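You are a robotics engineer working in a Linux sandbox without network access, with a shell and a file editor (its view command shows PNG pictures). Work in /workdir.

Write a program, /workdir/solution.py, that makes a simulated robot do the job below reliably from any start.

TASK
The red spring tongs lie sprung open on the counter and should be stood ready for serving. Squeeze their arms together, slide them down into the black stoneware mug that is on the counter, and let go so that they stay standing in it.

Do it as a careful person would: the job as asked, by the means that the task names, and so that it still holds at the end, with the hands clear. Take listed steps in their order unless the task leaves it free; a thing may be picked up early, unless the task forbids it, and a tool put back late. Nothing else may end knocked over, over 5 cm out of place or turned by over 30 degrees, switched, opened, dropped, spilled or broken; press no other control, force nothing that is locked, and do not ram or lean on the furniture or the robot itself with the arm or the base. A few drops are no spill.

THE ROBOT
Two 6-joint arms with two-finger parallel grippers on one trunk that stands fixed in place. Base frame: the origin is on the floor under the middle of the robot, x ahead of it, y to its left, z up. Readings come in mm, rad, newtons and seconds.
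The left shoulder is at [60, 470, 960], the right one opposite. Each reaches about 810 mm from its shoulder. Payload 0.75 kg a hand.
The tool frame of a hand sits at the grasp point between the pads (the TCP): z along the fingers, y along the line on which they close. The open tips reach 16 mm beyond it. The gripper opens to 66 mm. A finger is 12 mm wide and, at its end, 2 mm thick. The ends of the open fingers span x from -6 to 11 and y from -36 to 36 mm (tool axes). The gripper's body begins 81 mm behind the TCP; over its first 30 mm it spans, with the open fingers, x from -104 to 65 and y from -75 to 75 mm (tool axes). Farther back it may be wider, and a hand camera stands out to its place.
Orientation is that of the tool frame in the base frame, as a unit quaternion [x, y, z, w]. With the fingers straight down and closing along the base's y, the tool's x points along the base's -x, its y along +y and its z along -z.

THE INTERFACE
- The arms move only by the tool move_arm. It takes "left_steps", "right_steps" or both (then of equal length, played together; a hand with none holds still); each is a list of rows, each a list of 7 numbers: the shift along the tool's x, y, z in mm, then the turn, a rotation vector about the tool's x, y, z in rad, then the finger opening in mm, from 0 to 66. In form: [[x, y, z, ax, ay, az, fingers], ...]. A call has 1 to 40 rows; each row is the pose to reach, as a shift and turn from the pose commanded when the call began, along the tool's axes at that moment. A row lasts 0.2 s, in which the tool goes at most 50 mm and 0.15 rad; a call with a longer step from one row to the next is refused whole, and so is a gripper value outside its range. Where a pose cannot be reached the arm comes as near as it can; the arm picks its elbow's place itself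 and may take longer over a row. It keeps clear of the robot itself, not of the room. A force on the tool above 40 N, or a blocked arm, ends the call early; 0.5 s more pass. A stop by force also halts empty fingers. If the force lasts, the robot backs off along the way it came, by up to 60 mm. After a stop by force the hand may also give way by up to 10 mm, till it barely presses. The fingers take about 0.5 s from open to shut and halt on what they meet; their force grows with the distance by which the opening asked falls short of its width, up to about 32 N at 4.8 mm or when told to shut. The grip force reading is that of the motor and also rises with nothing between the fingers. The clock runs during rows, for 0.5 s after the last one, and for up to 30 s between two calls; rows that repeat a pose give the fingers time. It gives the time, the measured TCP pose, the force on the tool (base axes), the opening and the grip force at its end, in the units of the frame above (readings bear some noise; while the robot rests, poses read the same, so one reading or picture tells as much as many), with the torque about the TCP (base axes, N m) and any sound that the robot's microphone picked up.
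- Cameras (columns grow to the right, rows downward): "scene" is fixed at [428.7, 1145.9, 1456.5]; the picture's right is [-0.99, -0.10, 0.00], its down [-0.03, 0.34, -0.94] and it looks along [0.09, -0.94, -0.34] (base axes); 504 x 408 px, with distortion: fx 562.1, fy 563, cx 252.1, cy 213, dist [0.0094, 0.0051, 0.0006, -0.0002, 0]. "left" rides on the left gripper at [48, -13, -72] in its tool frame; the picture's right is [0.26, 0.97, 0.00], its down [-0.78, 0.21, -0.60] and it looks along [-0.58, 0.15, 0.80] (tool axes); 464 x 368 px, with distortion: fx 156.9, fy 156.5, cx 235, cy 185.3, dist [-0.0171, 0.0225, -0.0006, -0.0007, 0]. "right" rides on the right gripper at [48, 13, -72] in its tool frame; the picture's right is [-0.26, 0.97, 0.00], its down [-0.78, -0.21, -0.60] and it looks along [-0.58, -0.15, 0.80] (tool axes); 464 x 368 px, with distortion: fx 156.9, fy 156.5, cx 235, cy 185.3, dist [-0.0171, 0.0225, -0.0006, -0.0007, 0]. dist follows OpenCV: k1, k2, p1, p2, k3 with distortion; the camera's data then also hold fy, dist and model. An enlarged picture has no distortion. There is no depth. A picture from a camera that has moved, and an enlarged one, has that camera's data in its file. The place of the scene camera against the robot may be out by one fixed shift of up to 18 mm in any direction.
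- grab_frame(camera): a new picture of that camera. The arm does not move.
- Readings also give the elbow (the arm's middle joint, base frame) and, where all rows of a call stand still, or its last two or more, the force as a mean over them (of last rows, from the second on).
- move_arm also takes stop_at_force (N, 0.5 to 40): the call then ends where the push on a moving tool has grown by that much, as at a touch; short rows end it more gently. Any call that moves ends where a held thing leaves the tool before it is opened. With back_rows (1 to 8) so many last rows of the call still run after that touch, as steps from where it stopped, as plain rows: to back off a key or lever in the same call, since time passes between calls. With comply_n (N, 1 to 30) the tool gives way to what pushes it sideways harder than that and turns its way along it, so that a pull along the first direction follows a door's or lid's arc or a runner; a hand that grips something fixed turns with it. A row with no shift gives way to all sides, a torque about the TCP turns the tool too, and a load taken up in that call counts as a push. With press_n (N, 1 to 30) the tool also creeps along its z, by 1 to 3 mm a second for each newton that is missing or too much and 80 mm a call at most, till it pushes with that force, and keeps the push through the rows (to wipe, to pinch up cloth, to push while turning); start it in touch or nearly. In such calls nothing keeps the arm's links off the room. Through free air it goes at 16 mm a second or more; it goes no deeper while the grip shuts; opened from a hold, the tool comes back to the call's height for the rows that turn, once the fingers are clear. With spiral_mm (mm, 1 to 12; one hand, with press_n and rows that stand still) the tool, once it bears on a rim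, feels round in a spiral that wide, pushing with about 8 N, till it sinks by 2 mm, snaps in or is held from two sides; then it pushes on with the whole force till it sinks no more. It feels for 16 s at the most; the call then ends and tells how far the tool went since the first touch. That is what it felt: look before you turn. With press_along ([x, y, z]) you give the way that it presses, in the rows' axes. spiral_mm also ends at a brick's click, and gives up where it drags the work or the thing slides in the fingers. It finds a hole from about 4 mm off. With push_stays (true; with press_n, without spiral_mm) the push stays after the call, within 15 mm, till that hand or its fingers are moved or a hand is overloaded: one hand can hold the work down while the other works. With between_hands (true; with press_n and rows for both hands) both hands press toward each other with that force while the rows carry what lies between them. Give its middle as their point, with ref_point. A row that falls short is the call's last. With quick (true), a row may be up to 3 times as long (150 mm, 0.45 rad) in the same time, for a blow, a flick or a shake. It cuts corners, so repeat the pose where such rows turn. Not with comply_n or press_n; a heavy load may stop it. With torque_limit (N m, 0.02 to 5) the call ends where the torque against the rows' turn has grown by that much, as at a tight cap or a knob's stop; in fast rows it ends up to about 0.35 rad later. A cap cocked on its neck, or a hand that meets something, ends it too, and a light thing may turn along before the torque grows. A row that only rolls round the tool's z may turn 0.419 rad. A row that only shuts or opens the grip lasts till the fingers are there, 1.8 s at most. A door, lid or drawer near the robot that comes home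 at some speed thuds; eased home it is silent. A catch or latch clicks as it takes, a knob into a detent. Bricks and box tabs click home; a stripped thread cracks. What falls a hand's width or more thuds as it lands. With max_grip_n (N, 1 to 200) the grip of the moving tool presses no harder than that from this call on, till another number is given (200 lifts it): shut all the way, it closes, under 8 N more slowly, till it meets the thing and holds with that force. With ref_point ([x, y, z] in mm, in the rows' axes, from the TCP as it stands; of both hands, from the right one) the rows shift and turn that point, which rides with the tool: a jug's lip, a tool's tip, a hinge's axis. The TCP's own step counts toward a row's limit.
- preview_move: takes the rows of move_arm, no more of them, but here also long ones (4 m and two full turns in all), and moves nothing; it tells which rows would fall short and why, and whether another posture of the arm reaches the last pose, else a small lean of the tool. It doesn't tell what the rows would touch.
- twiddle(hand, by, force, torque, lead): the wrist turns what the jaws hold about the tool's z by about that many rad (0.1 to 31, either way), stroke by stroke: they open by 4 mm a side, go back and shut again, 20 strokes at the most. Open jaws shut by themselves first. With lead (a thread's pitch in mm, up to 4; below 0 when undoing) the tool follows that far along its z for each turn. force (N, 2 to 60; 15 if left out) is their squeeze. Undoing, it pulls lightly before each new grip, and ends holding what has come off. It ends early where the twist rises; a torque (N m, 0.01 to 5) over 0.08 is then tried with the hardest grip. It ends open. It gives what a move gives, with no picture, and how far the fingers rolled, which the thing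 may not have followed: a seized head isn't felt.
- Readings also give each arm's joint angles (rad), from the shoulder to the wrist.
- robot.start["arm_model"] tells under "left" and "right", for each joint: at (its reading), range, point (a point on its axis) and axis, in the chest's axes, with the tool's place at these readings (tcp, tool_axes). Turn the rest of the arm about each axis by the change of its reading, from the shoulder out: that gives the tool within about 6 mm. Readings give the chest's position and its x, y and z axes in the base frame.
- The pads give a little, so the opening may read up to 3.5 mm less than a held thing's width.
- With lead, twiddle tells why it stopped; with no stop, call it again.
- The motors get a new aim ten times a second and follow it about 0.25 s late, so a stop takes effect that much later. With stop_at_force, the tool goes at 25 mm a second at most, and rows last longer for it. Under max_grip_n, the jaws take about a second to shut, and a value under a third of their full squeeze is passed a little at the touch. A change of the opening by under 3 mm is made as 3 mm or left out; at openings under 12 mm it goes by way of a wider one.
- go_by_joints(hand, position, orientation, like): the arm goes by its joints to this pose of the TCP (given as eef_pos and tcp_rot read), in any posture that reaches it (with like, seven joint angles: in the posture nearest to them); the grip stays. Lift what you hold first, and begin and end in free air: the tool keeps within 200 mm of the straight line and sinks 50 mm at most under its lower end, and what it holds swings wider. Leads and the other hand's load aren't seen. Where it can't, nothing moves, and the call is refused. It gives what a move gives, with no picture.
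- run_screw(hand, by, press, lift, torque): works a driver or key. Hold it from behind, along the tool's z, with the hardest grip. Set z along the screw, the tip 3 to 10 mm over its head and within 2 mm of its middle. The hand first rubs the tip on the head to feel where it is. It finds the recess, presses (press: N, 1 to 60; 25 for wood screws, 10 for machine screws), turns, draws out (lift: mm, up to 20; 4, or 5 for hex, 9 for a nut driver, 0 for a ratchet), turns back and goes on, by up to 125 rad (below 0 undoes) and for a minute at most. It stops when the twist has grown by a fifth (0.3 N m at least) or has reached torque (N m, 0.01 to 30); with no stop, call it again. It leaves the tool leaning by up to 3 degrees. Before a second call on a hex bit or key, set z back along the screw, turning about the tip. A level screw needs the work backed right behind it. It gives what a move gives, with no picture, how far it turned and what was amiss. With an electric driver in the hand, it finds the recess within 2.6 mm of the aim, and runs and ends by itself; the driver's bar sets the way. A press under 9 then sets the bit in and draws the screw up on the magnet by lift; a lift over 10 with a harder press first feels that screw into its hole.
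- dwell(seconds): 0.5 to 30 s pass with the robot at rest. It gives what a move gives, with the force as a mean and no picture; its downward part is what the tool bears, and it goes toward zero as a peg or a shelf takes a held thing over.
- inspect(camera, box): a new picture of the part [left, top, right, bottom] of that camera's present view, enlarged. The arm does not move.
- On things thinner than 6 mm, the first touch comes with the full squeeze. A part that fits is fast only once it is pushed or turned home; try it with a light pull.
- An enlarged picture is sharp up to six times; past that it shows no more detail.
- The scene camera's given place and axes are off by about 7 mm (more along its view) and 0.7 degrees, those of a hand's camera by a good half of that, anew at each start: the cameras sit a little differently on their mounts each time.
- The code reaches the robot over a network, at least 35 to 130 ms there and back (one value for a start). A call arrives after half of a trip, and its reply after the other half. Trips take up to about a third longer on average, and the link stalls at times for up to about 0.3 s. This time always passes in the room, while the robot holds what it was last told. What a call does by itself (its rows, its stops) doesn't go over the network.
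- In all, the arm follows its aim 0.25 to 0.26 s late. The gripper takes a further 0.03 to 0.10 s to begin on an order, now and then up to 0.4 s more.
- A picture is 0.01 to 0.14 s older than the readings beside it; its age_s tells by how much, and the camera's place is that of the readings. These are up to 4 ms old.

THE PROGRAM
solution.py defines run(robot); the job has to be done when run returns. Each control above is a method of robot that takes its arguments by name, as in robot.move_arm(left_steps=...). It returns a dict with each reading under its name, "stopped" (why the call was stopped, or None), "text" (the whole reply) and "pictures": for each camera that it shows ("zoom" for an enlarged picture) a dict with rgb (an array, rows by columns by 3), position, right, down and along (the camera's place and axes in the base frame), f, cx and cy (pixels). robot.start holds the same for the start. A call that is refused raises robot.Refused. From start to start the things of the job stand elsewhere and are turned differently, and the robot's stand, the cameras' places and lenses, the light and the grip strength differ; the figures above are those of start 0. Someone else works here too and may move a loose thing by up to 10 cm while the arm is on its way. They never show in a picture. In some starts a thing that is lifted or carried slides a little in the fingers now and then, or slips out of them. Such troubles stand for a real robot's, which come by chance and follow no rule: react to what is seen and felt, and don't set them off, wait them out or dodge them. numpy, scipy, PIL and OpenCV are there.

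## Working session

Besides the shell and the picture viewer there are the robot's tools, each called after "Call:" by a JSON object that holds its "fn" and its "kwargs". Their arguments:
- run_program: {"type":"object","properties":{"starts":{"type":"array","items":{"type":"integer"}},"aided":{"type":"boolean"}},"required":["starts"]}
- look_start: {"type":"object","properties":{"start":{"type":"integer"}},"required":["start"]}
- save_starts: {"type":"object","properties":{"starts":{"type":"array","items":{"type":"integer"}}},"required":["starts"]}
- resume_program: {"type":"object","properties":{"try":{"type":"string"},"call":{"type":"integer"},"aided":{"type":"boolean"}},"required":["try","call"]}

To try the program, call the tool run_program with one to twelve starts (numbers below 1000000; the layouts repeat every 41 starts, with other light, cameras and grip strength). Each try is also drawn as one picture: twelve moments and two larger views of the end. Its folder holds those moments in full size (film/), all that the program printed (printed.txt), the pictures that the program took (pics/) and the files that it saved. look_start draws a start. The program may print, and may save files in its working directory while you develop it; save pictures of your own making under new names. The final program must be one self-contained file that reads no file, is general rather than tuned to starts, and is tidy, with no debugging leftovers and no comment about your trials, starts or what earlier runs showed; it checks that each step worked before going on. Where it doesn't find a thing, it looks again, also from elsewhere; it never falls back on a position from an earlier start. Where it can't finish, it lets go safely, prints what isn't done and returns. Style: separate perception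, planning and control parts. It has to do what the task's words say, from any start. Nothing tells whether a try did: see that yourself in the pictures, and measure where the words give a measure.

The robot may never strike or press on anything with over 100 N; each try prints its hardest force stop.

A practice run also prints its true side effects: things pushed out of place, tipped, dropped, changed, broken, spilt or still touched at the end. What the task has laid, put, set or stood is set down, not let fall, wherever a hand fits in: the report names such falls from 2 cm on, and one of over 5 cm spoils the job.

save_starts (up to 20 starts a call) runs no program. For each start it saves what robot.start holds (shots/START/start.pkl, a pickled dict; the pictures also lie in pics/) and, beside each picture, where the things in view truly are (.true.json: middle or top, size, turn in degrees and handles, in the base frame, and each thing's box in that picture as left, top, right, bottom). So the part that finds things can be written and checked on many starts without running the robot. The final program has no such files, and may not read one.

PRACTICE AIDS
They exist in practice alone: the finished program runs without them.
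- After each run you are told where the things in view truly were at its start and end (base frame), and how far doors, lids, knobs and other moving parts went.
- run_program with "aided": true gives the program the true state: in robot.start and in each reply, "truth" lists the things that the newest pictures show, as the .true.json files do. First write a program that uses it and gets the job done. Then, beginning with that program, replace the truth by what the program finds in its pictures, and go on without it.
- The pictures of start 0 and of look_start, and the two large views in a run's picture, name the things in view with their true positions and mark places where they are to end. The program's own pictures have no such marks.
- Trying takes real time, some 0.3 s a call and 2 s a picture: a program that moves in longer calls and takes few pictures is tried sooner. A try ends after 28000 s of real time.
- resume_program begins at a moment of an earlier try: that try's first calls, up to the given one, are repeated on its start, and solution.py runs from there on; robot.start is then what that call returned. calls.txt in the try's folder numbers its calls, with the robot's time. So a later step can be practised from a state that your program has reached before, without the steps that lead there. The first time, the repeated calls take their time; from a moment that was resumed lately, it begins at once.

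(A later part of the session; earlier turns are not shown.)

```bash
cd /workdir; wc -l src/*.py; cat src/a_head.py; cat src/b_see.py
```

```text
  123 src/a_head.py
  525 src/b_see.py
  400 src/c_plan.py
  142 src/d_control.py
  371 src/e_job.py
 1561 total
"""Stand the red spring tongs, tips down, in the black mug.

A hand squeezes the tongs' arms together, turns them upright and lowers them into the mug while
the other hand's camera watches. Where no arm reaches both things, the first lays the tongs down
within reach of the second. Lengths are in mm, angles in rad, places in the base frame.
"""
import copy
import math
from dataclasses import dataclass, replace
from functools import cached_property
from itertools import islice

import cv2
import numpy as np
from scipy.optimize import least_squares
from scipy.spatial.transform import Rotation

# ======================================================================================
# Geometry and the shapes of things
# ======================================================================================

UP = np.array([0.0, 0.0, 1.0])
DEG = math.pi / 180
COUNTER_Z = 920.0
SEARCH_X, SEARCH_Y = (270.0, 860.0), (-480.0, 560.0)

# The tongs' frame sits in the pivot: x towards the tips, y the way the arms spread.
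TONGS_LENGTH = 260.0
TONGS_HALF_HEIGHT = 15.0
ARM_ROOT, ARM_HALF_THICKNESS = 6.3, 2.0
SPREAD_OPEN, SPREAD_STANDING, SPREAD_SHUT = 0.113, 0.1, -0.012
SLEEVE = ((16.5, 9.5), (160.0, 8.8))
HEAD = ((203, 3), (206, 6), (214, 9), (224, 13.5), (235, 15), (247, 13), (256, 8), (260, 3))

# The mug's frame sits in the middle of its foot; the profile lists (height, radius).
MUG_PROFILE = ((0, 29.0), (16, 42.8), (44, 50.2), (72, 50.3), (82, 49.0), (92, 46.0))
MUG_HEIGHT, MUG_RADIUS, MUG_MOUTH, MUG_FLOOR = 92.0, 50.5, 43.25, 4.0

# One finger as (x, y beyond the pad, z) corners in the tool frame.
FINGER = np.array([(x, y, z) for z, xs, ys in ((16, (-6, 9), (0, 3)), (-42, (-28, 28), (3, 29)),
                                               (-62, (-24, 24), (6, 30)))
                   for x in xs for y in ys], float)
HAND_CAMERA = np.array([48.0, 0.0, -72.0])


def unit(v):
    return v / np.maximum(np.linalg.norm(v, axis=-1, keepdims=True), 1e-9)


def turn(axis, angle):
    """Rotation matrices about x, y or z (axis 0, 1 or 2) for any array of angles."""
    angle = np.asarray(angle, float)
    i, j = (axis + 1) % 3, (axis + 2) % 3
    out = np.zeros(angle.shape + (3, 3))
    out[..., axis, axis] = 1
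    out[..., i, i] = out[..., j, j] = np.cos(angle)
    out[..., j, i] = np.sin(angle)
    out[..., i, j] = -np.sin(angle)
    return out


def rotation(vector):
    return Rotation.from_rotvec(vector).as_matrix()


def rotation_vector(matrix):
    return Rotation.from_matrix(matrix).as_rotvec()


def wrapped(angle):
    return (angle + math.pi) % (2 * math.pi) - math.pi


def grid(*ranges):
    """Every combination of the given values, as one flat array for each range."""
    return [g.ravel() for g in np.meshgrid(*ranges, indexing="ij")]


@dataclass(frozen=True)
class Pose:
    """A place and axes, or a whole array of them."""
    p: np.ndarray
    R: np.ndarray

    def __matmul__(self, other):
        return Pose(self.p + (self.R @ other.p[..., None])[..., 0], self.R @ other.R)

    def __getitem__(self, index):
        return Pose(self.p[index], self.R[index])

    def inverse(self):
        back = np.swapaxes(self.R, -1, -2)
        return Pose(-(back @ self.p[..., None])[..., 0], back)

    def place(self, points):
        """Points given in this frame, as (..., n, 3) in the outer frame."""
        return self.p[..., None, :] + np.asarray(points, float) @ np.swapaxes(self.R, -1, -2)

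    def along(self, distance):
        return self.p + self.R[..., 0] * distance

    def shifted(self, shift):
        place = self.p + shift
        return Pose(place, np.broadcast_to(self.R, place.shape + (3,)))


def swung(pose, station, spin):
    """Tongs turned by rotation vectors in their own axes, about the point at `station`."""
    axes = pose.R @ rotation(spin)
    return Pose(pose.along(station) - axes[..., 0] * station, axes)


def lying(x, y, heading):
    """Poses of tongs that lie on the counter with their middle at x, y."""
    axes = turn(2, heading)
    middle = np.stack(np.broadcast_arrays(x, y, COUNTER_Z + TONGS_HALF_HEIGHT), -1)
    return Pose(middle - axes[..., 0] * TONGS_LENGTH / 2, axes)


def heading_of(pose):
    return math.atan2(pose.R[1, 0], pose.R[0, 0])


# ======================================================================================
# Perception
# ======================================================================================

# The share of a thing's outline that must be found to take a closer look, to believe it, and to
# do without the closer look.
TONGS_HINT, TONGS_SEEN, TONGS_SURE = 0.3, 0.5, 0.75
MUG_HINT, MUG_SEEN, MUG_SURE = 0.45, 0.55, 0.75
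HELD_SEEN = 0.45


class Camera:
    """The place and lens of the camera that took a picture."""

    def __init__(self, picture):
        self.height, self.width = picture["rgb"].shape[:2]
        self.eye = np.asarray(picture["position"], float)
        self.axes = np.array([picture["right"], picture["down"], picture["along"]], float).T
        self.focal = np.array([picture["f"], picture.get("fy", picture["f"])], float)
        self.centre = np.array([picture["cx"], picture["cy"]], float)
        self.lens = np.asarray(picture["dist"], float) if "dist" in picture else np.zeros(5)

    def moved(self, motion):
        camera = copy.copy(self)
        camera.eye, camera.axes = motion.place([self.eye])[0], motion.R @ self.axes
        return camera

    def project(self, points):
        """Pixels of points; those far outside the lens's field land far outside the picture."""
        local = (points - self.eye) @ self.axes
        depth = np.maximum(local[..., 2], 1e-3)
        x, y = local[..., 0] / depth, local[..., 1] / depth
        k1, k2, p1, p2, k3 = self.lens
        outside = x * x + y * y > 6
        r2 = np.minimum(x * x + y * y, 3.6)
        radial = 1 + r2 * (k1 + r2 * (k2 + r2 * k3))
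        bent = np.stack([x * radial + 2 * p1 * x * y + p2 * (r2 + 2 * x * x),
                         y * radial + 2 * p2 * x * y + p1 * (r2 + 2 * y * y)], -1)
        return np.where(outside[..., None], -1e4, bent * self.focal + self.centre)

    def rays(self, pixels):
        matrix = np.array([[self.focal[0], 0, self.centre[0]], [0, self.focal[1], self.centre[1]],
                           [0, 0, 1]])
        flat = cv2.undistortPoints(np.asarray(pixels, float).reshape(-1, 1, 2), matrix, self.lens)
        return np.c_[flat[:, 0], np.ones(len(flat))] @ self.axes.T

    def pixels_per_mm(self, points):
        return self.focal[0] / np.maximum((points - self.eye) @ self.axes[:, 2], 20)

    def box(self, points, margin):
        """The part of the picture that shows points with `margin` mm round them, or None."""
        around = points[:, None] + margin * unit(np.c_[tuple(grid(*[(-1, 0, 1)] * 3))])
        pixels = self.project(around.reshape(-1, 3))
        if pixels.min() < -9e3:
            return None
        size = (self.width, self.height)
        low, high = np.clip(pixels.min(0), 0, size), np.clip(pixels.max(0), 0, size)
        return [int(v) for v in (*low, *high)] if (high - low).min() > 12 else None


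class View(Camera):
    """A picture with its camera; `fingers` are the corners of what is known to block it."""

    def __init__(self, picture, fingers=()):
        super().__init__(picture)
        self.rgb = np.asarray(picture["rgb"], np.float32)
        self.clear = np.ones((self.height, self.width), np.float32)
        for corners in fingers:
            self.block(corners)

    def block(self, corners, blocked=True):
        share = np.linspace(0, 1, 9)[:, None, None, None]
        cloud = (corners[:, None] * share + corners[None] * (1 - share)).reshape(-1, 3)
        pixels = self.project(cloud)
        pixels = pixels[np.abs(pixels).max(1) < 5000]
        if len(pixels) > 2:
            cv2.fillConvexPoly(self.clear, cv2.convexHull(pixels.astype(np.int32)), int(not blocked))

    def block_mug(self, mug):
        """Leave out what the mug's wall hides."""
        self.block(mug.place(MugModel.CORNERS))
        self.block(mug.place(MugModel.CORNERS[-12:] * (0.9, 0.9, 1)), blocked=False)

    def block_broad_red(self, width):
        """Leave out red things more than `width` pixels across: the tongs don't show against them."""
        small = np.ones((5, 5), np.uint8)
        depth = cv2.distanceTransform(cv2.morphologyEx(self.red, cv2.MORPH_CLOSE, small), cv2.DIST_L2, 3)
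        cores = (depth > width / 2).astype(np.uint8)
        if cores.any():
            self.clear[cv2.distanceTransform(1 - cores, cv2.DIST_L2, 3) < width / 2 + 4] = 0

    def sample(self, image, pixels):
        """Bilinear values of an image at pixels, its border carried on outside."""
        u = np.clip(pixels[..., 0], 0, self.width - 1.001)
        v = np.clip(pixels[..., 1], 0, self.height - 1.001)
        i, j = v.astype(int), u.astype(int)
        a, b = v - i, u - j
        if image.ndim == 3:
            a, b = a[..., None], b[..., None]
        return ((image[i, j] * (1 - b) + image[i, j + 1] * b) * (1 - a)
                + (image[i + 1, j] * (1 - b) + image[i + 1, j + 1] * b) * a)

    def nearest(self, image, pixels):
        return image[np.clip(pixels[..., 1] + 0.5, 0, self.height - 1).astype(int),
                     np.clip(pixels[..., 0] + 0.5, 0, self.width - 1).astype(int)]

    def shows(self, pixels):
        inside = ((pixels > 1) & (pixels < (self.width - 2, self.height - 2))).all(-1)
        return inside & (self.nearest(self.clear, pixels) > 0)

    @cached_property
    def redness(self):
        """Near 0.6 on the tongs' silicone in light or shade, near 0 on counter, steel and wood."""
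        r, g, b = np.moveaxis(cv2.GaussianBlur(self.rgb, (0, 0), 0.6), -1, 0)
        return np.clip((r - g - 1.5 * np.maximum(g - b, 0)) / (r + 25), 0.05, 0.6)

    @cached_property
    def red(self):
        return (self.redness > 0.33).astype(np.uint8)

    @cached_property
    def distance_to_red(self):
        return cv2.distanceTransform(1 - self.red, cv2.DIST_L2, 3)

    @cached_property
    def tone(self):
        """Colours on a log scale, so that edges count alike in shade and in glare."""
        return np.log(cv2.GaussianBlur(self.rgb, (0, 0), 0.9) + 14)


@dataclass(frozen=True)
class Sighting:
    """A thing as one picture shows it; `match` is the share of its outline that was found."""
    pose: Pose
    match: float
    spread: float = 0.0


def best_apart(scores, features, count):
    """Indices of the highest scores whose features differ by at least 1 from those before."""
    scores, chosen = scores.copy(), []
    while len(chosen) < count and len(scores) and scores.max() > -np.inf:
        chosen.append(int(scores.argmax()))
        scores[np.linalg.norm(features - features[chosen[-1]], axis=1) < 1] = -np.inf
    return chosen


def find_edges(view, response, pixels, normals, reach):
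    """Offset and strength of the best edge within `reach` pixels along each normal."""
    steps = np.arange(-reach - 1, reach + 1.01, 0.5)
    strength = response(pixels[:, None] + steps[:, None] * normals[:, None])
    steps = steps[2:-2]
    middle, before, after = strength[:, 1:-1], strength[:, :-2], strength[:, 2:]
    peaks = np.where((middle >= before) & (middle > after), middle, 0)
    at = (np.sqrt(np.maximum(peaks, 0)) * np.exp(-0.5 * (steps / reach) ** 2)).argmax(1)
    at = np.arange(len(pixels)), at
    bend = np.minimum(before[at] + after[at] - 2 * middle[at], -1e-6)
    offset = steps[at[1]] + np.clip(0.25 * (before[at] - after[at]) / bend, -0.25, 0.25)
    found = pixels + offset[:, None] * normals
    along = np.array([-1.5, 0, 1.5])[:, None] * (normals[:, ::-1] * (1, -1))[:, None]
    skew = np.maximum(response(found[:, None] + along), response(found[:, None] - along))[:, 0] / 3
    return offset, peaks[at] * view.shows(found) * (skew < 0.5 * peaks[at])


def fit_outline(view, model, sigma, reaches):
    """Move a model until its outline lies on the picture's edges; `sigma` holds its state near 0.
    Blur may widen the outline all round by about the model's BLOOM pixels.

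    Returns the state and the share of the outline in view that lies on an edge."""
    scaled, match = np.zeros(len(sigma) + 1), 0.0
    state = scaled[:-1] * sigma
    for reach in reaches:
        place, normals, response = model.outline(view, state)
        pixels = view.project(place(state))
        shown = view.shows(pixels)
        if shown.sum() < 12:
            return state, 0.0
        offset, strength = find_edges(view, response, pixels + scaled[-1] * model.BLOOM * normals,
                                      normals, reach)
        trust = np.minimum(strength, 1.0) * (strength > 0.3) * shown
        slope = [((view.project(place(state + nudge)) - pixels) * normals).sum(1) * 1e3
                 for nudge in np.diag(sigma) * 1e-3]
        slope = np.stack(slope + [np.full(len(pixels), model.BLOOM)], 1) * shown[:, None]
        step = np.zeros(len(scaled))
        for _ in range(4):
            miss = (offset - slope @ step) / (0.4 * reach)
            weight = trust / (1 + miss ** 2) ** 2 / (0.6 * reach) ** 2
            step = np.linalg.solve((slope.T * weight) @ slope + np.eye(len(scaled)),
                                   (slope.T * weight) @ offset - scaled)
        scaled = scaled + step
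        state = scaled[:-1] * sigma
        on_edge = (trust > 0) & (np.abs(offset - slope @ step)
                                 < np.maximum(view.pixels_per_mm(place(state)), 1.3))
        match = on_edge.sum() / max(shown.sum(), 0.5 * len(shown))
    return state, float(match)


def red_parts():
    """The tongs' red parts as convex clouds of (x, y, z, side), side being that of their arm."""
    parts = []
    for side in (-1, 1):
        for shape in (SLEEVE, HEAD):
            parts.append([(x, side * ARM_ROOT + y, up * z, side) for x, z in shape
                          for up in (-1, 1) for y in (-ARM_HALF_THICKNESS, ARM_HALF_THICKNESS)])
    circle = [(math.cos(a), math.sin(a)) for a in np.arange(12) * 30 * DEG]
    for x, radius, heights in ((0, 8.5, (8, 14.5)), (0, 8.5, (-14.5, -8)), (-15, 7, (-2, 2))):
        parts.append([(x + radius * c, radius * s, z, 0) for c, s in circle for z in heights])
    return [np.array(part, float) for part in parts]


class TongsModel:
    """Tongs near a given pose; the state is their shift, their turn about their own axes and
    the change of their spread."""
    PARTS = red_parts()
    BLOOM = 1.0

    def __init__(self, pose, spread):
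        self.start, self.spread = pose, spread

    def pose(self, state):
        return swung(self.start, TONGS_LENGTH / 2, state[3:6]).shifted(state[:3])

    def place(self, points, state):
        local = points[:, :3].copy()
        local[:, 1] += points[:, 3] * points[:, 0] * (self.spread + state[6])
        return self.pose(state).place(local)
< truncated lines 357-359 >
...tate)]
        corners = [view.project(self.place(part, state)).astype(np.float32) for part in parts]
        points, normals, hulls, owners = [], [], [], []
        for number, (part, pixels) in enumerate(zip(parts, corners)):
            ring = cv2.convexHull(pixels, returnPoints=False)[:, 0]
            edges = pixels[np.roll(ring, -1)] - pixels[ring]
            outward = unit(np.c_[edges[:, 1], -edges[:, 0]])
            ends = np.r_[0, np.cumsum(np.linalg.norm(edges, axis=1))]
            marks = np.arange(1.5, ends[-1], max(3.0, ends[-1] / 60))
            edge = np.searchsorted(ends, marks) - 1
            share = ((marks - ends[edge]) / np.diff(ends)[edge])[:, None]
            points.append(part[ring[edge]] * (1 - share) + part[np.roll(ring, -1)[edge]] * share)
            normals.append(outward[edge])
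            owners.append(np.full(len(edge), number))
            hulls.append((pixels[ring], outward))
        if not parts:
            return lambda s: np.zeros((0, 3)), None, None
        points, normals, owners = np.vstack(points), np.vstack(normals), np.concatenate(owners)
        beside = view.project(self.place(points, state)) + 1.5 * normals
        free = np.ones(len(points), bool)
        for number, (ring, outward) in enumerate(hulls):
            inside = (((beside[:, None] - ring) * outward).sum(-1) < 0).all(1)
            free &= ~inside | (owners == number)

        def response(line):
            redness = view.sample(view.redness, line)
            return (redness[:, :-2] - redness[:, 2:]) / 0.1

        return lambda s: self.place(points[free], s), normals[free], response

    def _in_front(self, view, part, state):
        """The part, a sleeve being cut short where it leaves the lens's field."""
        seen = view.project(self.place(part, state))[:, 0] > -9e3
        if seen.all():
            return [part]
        if len(part) != 8:
            return []
        share = np.linspace(0, 1, 25)[:, None, None]
        slices = part[:4] * (1 - share) + part[4:] * share
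        seen = view.project(self.place(slices.reshape(-1, 4), state))[:, 0] > -9e3
        slices = slices[seen.reshape(-1, 4).all(1)]
        return [np.vstack([slices[0], slices[-1]])] if len(slices) > 1 else []


def tongs_scores(view, poses, spread, slack):
    """For many poses at once: red along both arms (to within `slack` mm), and none beside them."""
    stations = np.array([0, 30, 55, 80, 105, 130, 150, 220, 248.0])
    half = np.where(stations > 0, ARM_ROOT + stations * spread, 0)
    arms = poses.place([(x, side * y, 0) for side in (-1, 1) for x, y in zip(stations, half)])
    pixels = view.project(arms)
    shown = view.shows(pixels)
    gap = view.nearest(view.distance_to_red, pixels) / (1 + slack * view.pixels_per_mm(arms))
    hits = (np.exp(-gap ** 2) * shown).sum(1)

    spine = poses.place([(x, 0, 0) for x in stations])
    across = unit(np.cross(poses.R[:, None, :, 0], spine - view.eye))
    local = np.abs(across @ poses.R)
    width = (local[..., 1] * half + local[..., 2] * TONGS_HALF_HEIGHT + 6 + slack)[..., None]
    red = view.red * view.clear
    flanks = [view.nearest(red, view.project(spine + side * width * across)) for side in (-1, 1)]
    beyond = poses.place([(-32 - slack, 0, 0), (181, half[-2], 0), (181, -half[-2], 0),
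                          (270 + slack, half[-1], 0), (270 + slack, -half[-1], 0)])
    stray = 2.0 * np.maximum(*flanks).sum(1) + view.nearest(red, view.project(beyond)).sum(1)
    return (hits - stray) / np.maximum(shown.sum(1), 12)


def on_red(view, poses, spread, slack):
    """Those of many poses that have red near at least half of six points on the arms."""
    probes = poses.place([(x, side * (ARM_ROOT + x * spread), 0)
                          for x in (45, 135, 235) for side in (-1, 1)])
    pixels = view.project(probes)
    hits = view.nearest(view.distance_to_red, pixels) < 1 + slack * view.pixels_per_mm(probes)
    return poses[(hits & view.shows(pixels)).sum(1) >= 3]


def fit_tongs(view, poses, spread, sigma, slack, tries):
    """The best fit of the tongs' outline, begun from the most promising of many poses."""
    best = Sighting(None, 0.0)
    if not len(poses.p):
        return best
    scores = tongs_scores(view, poses, spread, slack)
    ends = view.project(poses.place([(40, 0, 0), (TONGS_LENGTH, 0, 0)])).reshape(-1, 4)
    scale = view.pixels_per_mm(poses.along(TONGS_LENGTH / 2))
    for i in best_apart(scores, ends / (4 * slack * scale[scores.argmax()]), tries):
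        if scores[i] < 0.2:
            break
        wide = float(np.clip(2.5 * slack * scale[i], 4, 20))
        model = TongsModel(poses[i], spread)
        reaches = (wide, wide, wide, 0.6 * wide, 0.6 * wide, 3, 3, 2, 2)
        state, match = fit_outline(view, model, sigma, reaches)
        if match > best.match:
            best = Sighting(model.pose(state), match, spread + state[6])
        if best.match > 0.85:
            break
    return best


def find_lying_tongs(view):
    """Search the whole counter for the open tongs."""
    x, y = grid(np.arange(*SEARCH_X, 8.0), np.arange(*SEARCH_Y, 8.0))
    middles = np.c_[x, y, np.full(len(x), COUNTER_Z + TONGS_HALF_HEIGHT)]
    pixels = view.project(middles)
    near = view.nearest(view.distance_to_red, pixels) < 2 + 40 * view.pixels_per_mm(middles)
    spot, heading = grid(np.flatnonzero(near & (pixels[:, 0] > -9e3)), np.arange(0, 360, 5) * DEG)
    poses = on_red(view, lying(x[spot], y[spot], heading), SPREAD_OPEN, 7)
    sigma = (40, 40, 20, 4 * DEG, 4 * DEG, 10 * DEG, 0.01)
    return fit_tongs(view, poses, SPREAD_OPEN, sigma, 6, 10)


def track_lying_tongs(view, guess):
    """Fit the open tongs close to a guess. From close by their distance shows badly, so their
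    height and their place along themselves follow the picture only in part."""
    along, across, swing = grid([-8, 0, 8], np.arange(-18, 19, 3.0), np.arange(-8, 9, 2) * DEG)
    poses = swung(guess, TONGS_LENGTH / 2, swing[:, None] * UP)
    poses = poses.shifted(np.c_[along, across] @ guess.R[:, :2].T)
    sigma = (12, 12, 5, 3 * DEG, 3 * DEG, 6 * DEG, 0.006)
    seen = fit_tongs(view, poses, SPREAD_OPEN, sigma, 3, 4)
    if seen.pose is None:
        return seen
    moved = guess.inverse() @ seen.pose
    change = moved.along(TONGS_LENGTH / 2) - (TONGS_LENGTH / 2, 0, 0)
    if np.linalg.norm(change) > 28 or abs(heading_of(moved)) > 7 * DEG:
        return Sighting(None, 0.0)
    return replace(seen, pose=seen.pose.shifted(-guess.R @ (change * (0.6, 0, 0.6))))


def find_held_tongs(view, guess, doubt, play):
    """Fit the squeezed tongs within `doubt` mm of a guess; between the pads, they may have swung
    by as much as `play`."""
    middle = guess.along(TONGS_LENGTH / 2)
    view.block_broad_red(44 * view.pixels_per_mm(middle))
    sight = unit(middle - view.eye)
    side = unit(np.cross(sight, guess.R[:, 0]))
    steps = np.arange(-doubt, doubt + 1, 6.0)
    shifts = np.c_[tuple(grid(steps, steps, np.array([-0.6, 0, 0.6]) * doubt))]
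    shifts = shifts @ np.array([side, np.cross(side, sight), sight])
    spins = np.c_[tuple(grid([0], np.arange(-play, play + DEG, 6 * DEG), np.array([-6, 0, 6]) * DEG))]
    spin, shift = grid(np.arange(len(spins)), np.arange(len(shifts)))
    poses = swung(guess, TONGS_LENGTH / 2, spins)[spin].shifted(shifts[shift])
    sigma = (20, 20, 20, 4 * DEG, 6 * DEG, 4 * DEG, 0.004)
    return fit_tongs(view, on_red(view, poses, SPREAD_SHUT, 5), SPREAD_SHUT, sigma, 4, 8)


def find_standing_tongs(view, mug):
    """Fit open tongs that stand in the mug, leaning any way."""
    view.block_broad_red(60 * view.pixels_per_mm(mug.p + UP * TONGS_LENGTH / 2))
    view.block_mug(mug)
    way, lean, foot, roll = grid(np.arange(0, 360, 8) * DEG, np.arange(0, 41, 3) * DEG, [0, 12, 24],
                                 np.arange(0, 180, 30) * DEG)
    axes = turn(2, way) @ turn(1, math.pi / 2 + lean) @ turn(0, roll)
    tips = UP * (MUG_FLOOR + 4) - turn(2, way)[..., 0] * foot[:, None]
    poses = mug @ Pose(tips - axes[..., 0] * TONGS_LENGTH, axes)
    sigma = (8, 8, 8, 15 * DEG, 4 * DEG, 4 * DEG, 0.02)
    return fit_tongs(view, poses, SPREAD_STANDING, sigma, 5, 6)


class MugModel:
    """The upright mug near a given pose; the state is its shift and its lean."""
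    BLOOM = 0.0
    HEIGHTS = np.linspace(0, MUG_HEIGHT, 47)
    RADII = np.interp(HEIGHTS, *np.array(MUG_PROFILE).T)
    CORNERS = np.array([(r * math.cos(a), r * math.sin(a), z) for z, r in MUG_PROFILE
                        for a in np.arange(12) * 30 * DEG])

    def __init__(self, pose):
        self.start = pose

    def pose(self, state):
        return Pose(self.start.p + state[:3], rotation([state[3], state[4], 0]) @ self.start.R)

    @classmethod
    def contour(cls, eyes, count):
        """Points and outward normals of the silhouette, then of the mouth, seen from `eyes`."""
        angles = (np.arange(count) + 0.5) * 2 * math.pi / count
        circle = np.c_[np.cos(angles), np.sin(angles), np.zeros(count)]
        sight = UP * MUG_HEIGHT / 2 - eyes
        ahead = unit(sight)
        side = unit(np.cross(ahead, UP))
        normals = (circle[:, :1] * side[:, None] + circle[:, 1:2] * np.cross(side, ahead)[:, None]
                   - (ahead * 55 / np.linalg.norm(sight, axis=1)[:, None])[:, None])
        level = np.linalg.norm(normals[..., :2], axis=-1, keepdims=True)
        support = level * cls.RADII + normals[..., 2:] * cls.HEIGHTS
        weight = np.exp((support - support.max(-1, keepdims=True)) / 0.25)
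        weight /= weight.sum(-1, keepdims=True)
        body = np.concatenate([normals[..., :2] / level * (weight @ cls.RADII)[..., None],
                               (weight @ cls.HEIGHTS)[..., None]], -1)
        mouth = np.broadcast_to(circle * MUG_MOUTH + UP * MUG_HEIGHT, body.shape)
        outward = np.cross(mouth - eyes[:, None], np.cross(UP, circle))
        outward *= np.sign((outward * circle).sum(-1, keepdims=True))
        return np.concatenate([body, mouth], 1), np.concatenate([normals, outward], 1)

    def outline(self, view, state, count=48):
        pose = self.pose(state)
        points, normals = self.contour(pose.inverse().place([view.eye]), count)
        normals = unit((normals[0] @ pose.R.T @ view.axes)[:, :2])

        def response(line):
            tone = view.sample(view.tone, line)
            rise = tone[:, 2:] - tone[:, :-2]
            either = np.sqrt((rise ** 2).mean(-1)) + np.abs(rise[..., 0] - rise[..., 2])
            return np.vstack([either[:count], rise[count:].mean(-1)]) / 0.06

        return lambda s: self.pose(s).place(points[0]), normals, response


def mouth_darkness(view, places):
    """How much darker the mouth of a mug at each place is than the counter round it."""
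    angles = np.arange(10) * 36 * DEG
    circle = np.c_[np.cos(angles), np.sin(angles), np.zeros(10)]
    grey = view.tone.mean(-1)
    mouth = view.nearest(grey, view.project(places[:, None] + circle * 24 + UP * MUG_HEIGHT))
    around = view.nearest(grey, view.project(places[:, None] + circle * 110))
    return np.median(around, 1) - np.median(mouth, 1)


def mug_scores(view, places):
    """For many places at once: edges along the mug's outline, and a dark mouth."""
    points, normals = MugModel.contour(view.eye - places, 16)
    pixels = view.project(places[:, None] + points)
    normals = unit((normals @ view.axes)[..., :2])
    size = np.median(view.pixels_per_mm(places)) * MUG_RADIUS
    soft = cv2.GaussianBlur(view.tone.mean(-1), (0, 0), max(0.8, size / 25))
    slope = view.nearest(np.dstack(np.gradient(soft)[::-1]) * max(1.2, size / 25), pixels)
    steep = np.linalg.norm(slope, axis=-1)
    facing = (slope * normals).sum(-1) / (steep + 1e-6)
    facing[:, 16:] = np.maximum(facing[:, 16:], 0)
    shown = view.shows(pixels)
    edges = (facing ** 4 * steep / (steep + 0.03) * shown).sum(1) / np.maximum(shown.sum(1), 24)
    return edges + 0.15 * np.clip(mouth_darkness(view, places), -1, 1)


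def find_mug(view, guess=None, doubt=0.0):
    """Search the counter for the mug, all over or within `doubt` mm of a guess."""
    step = 2 if guess is None else max(2, int(view.pixels_per_mm(guess) * 3))
    pixels = np.c_[tuple(grid(np.arange(0, view.width, step), np.arange(0, view.height, step)))]
    grey = view.tone.mean(-1)
    dark = grey < cv2.blur(grey, (40 * step + 1, 40 * step + 1)) - 0.1
    rays = view.rays(pixels[view.nearest(dark, pixels) & view.shows(pixels)])
    rays = rays[rays[:, 2] < -0.02]
    places = np.vstack([view.eye + rays * (COUNTER_Z + MUG_HEIGHT + off - view.eye[2]) / rays[:, 2:]
                        for off in (-24, -8, 8, 24)]) - UP * MUG_HEIGHT
    if guess is None:
        low, high = np.array([SEARCH_X, SEARCH_Y]).T
        places = places[((places[:, :2] > low) & (places[:, :2] < high)).all(1)]
    else:
        places = places[np.linalg.norm((places - guess)[:, :2], axis=1) < doubt]
    if len(places):
        places = places[mouth_darkness(view, places) > 0.2]
    best = Sighting(None, 0.0)
    if not len(places):
        return best
    for i in best_apart(mug_scores(view, places), places / 40, 8):
        wide = float(np.clip(8 * view.pixels_per_mm(places[i]), 3, 16))
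        model = MugModel(Pose(places[i], np.eye(3)))
        state, match = fit_outline(view, model, (40, 40, 25, 3 * DEG, 3 * DEG),
                                   (wide, wide, 0.6 * wide, 3, 2, 2))
        pose = model.pose(state)
        if match > best.match and mouth_darkness(view, pose.p[None])[0] > 0.2:
            best = Sighting(pose, match)
    return best


def mug_stays(view, before):
    """Whether a camera that has not moved still shows the mug where it was."""
    state, match = fit_outline(view, MugModel(before.pose), (1, 1, 1, 0.2 * DEG, 0.2 * DEG), (2, 2))
    return match > 0.65 * before.match and np.linalg.norm(state[:3]) < 4


@dataclass(frozen=True)
class Glimpse:
    """The held tongs and the camera's place, both in the mug's own frame."""
    tongs: Pose
    eye: np.ndarray

    @classmethod
    def of(cls, view, mug, tongs):
        return cls(mug.inverse() @ tongs, mug.inverse().place([view.eye])[0])


def corrected(tongs, station, sigma, glimpses):
    """A guess of the tongs in the mug's frame, shifted and turned about `station` to agree with
    the glimpses' lines of sight; `sigma` tells how far each may be off. Also gives the misfit."""
    ends = [(0, 0, 0), (TONGS_LENGTH, 0, 0)]

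    def pose(state):
        return swung(tongs, station, np.r_[0, state[3:] * sigma[3:]]).shifted(state[:3] * sigma[:3])

    def misses(state):
        parts = [state]
        for glimpse in glimpses:
            seen = glimpse.tongs.place(ends)
            rays, miss = unit(seen - glimpse.eye), pose(state).place(ends) - seen
            parts += [(np.cross(miss, rays) / [[7], [2.5]]).ravel(), (miss * rays).sum(1) / 40]
        return np.concatenate(parts)

    fit = least_squares(misses, np.zeros(5))
    return pose(fit.x), 2 * fit.cost
```

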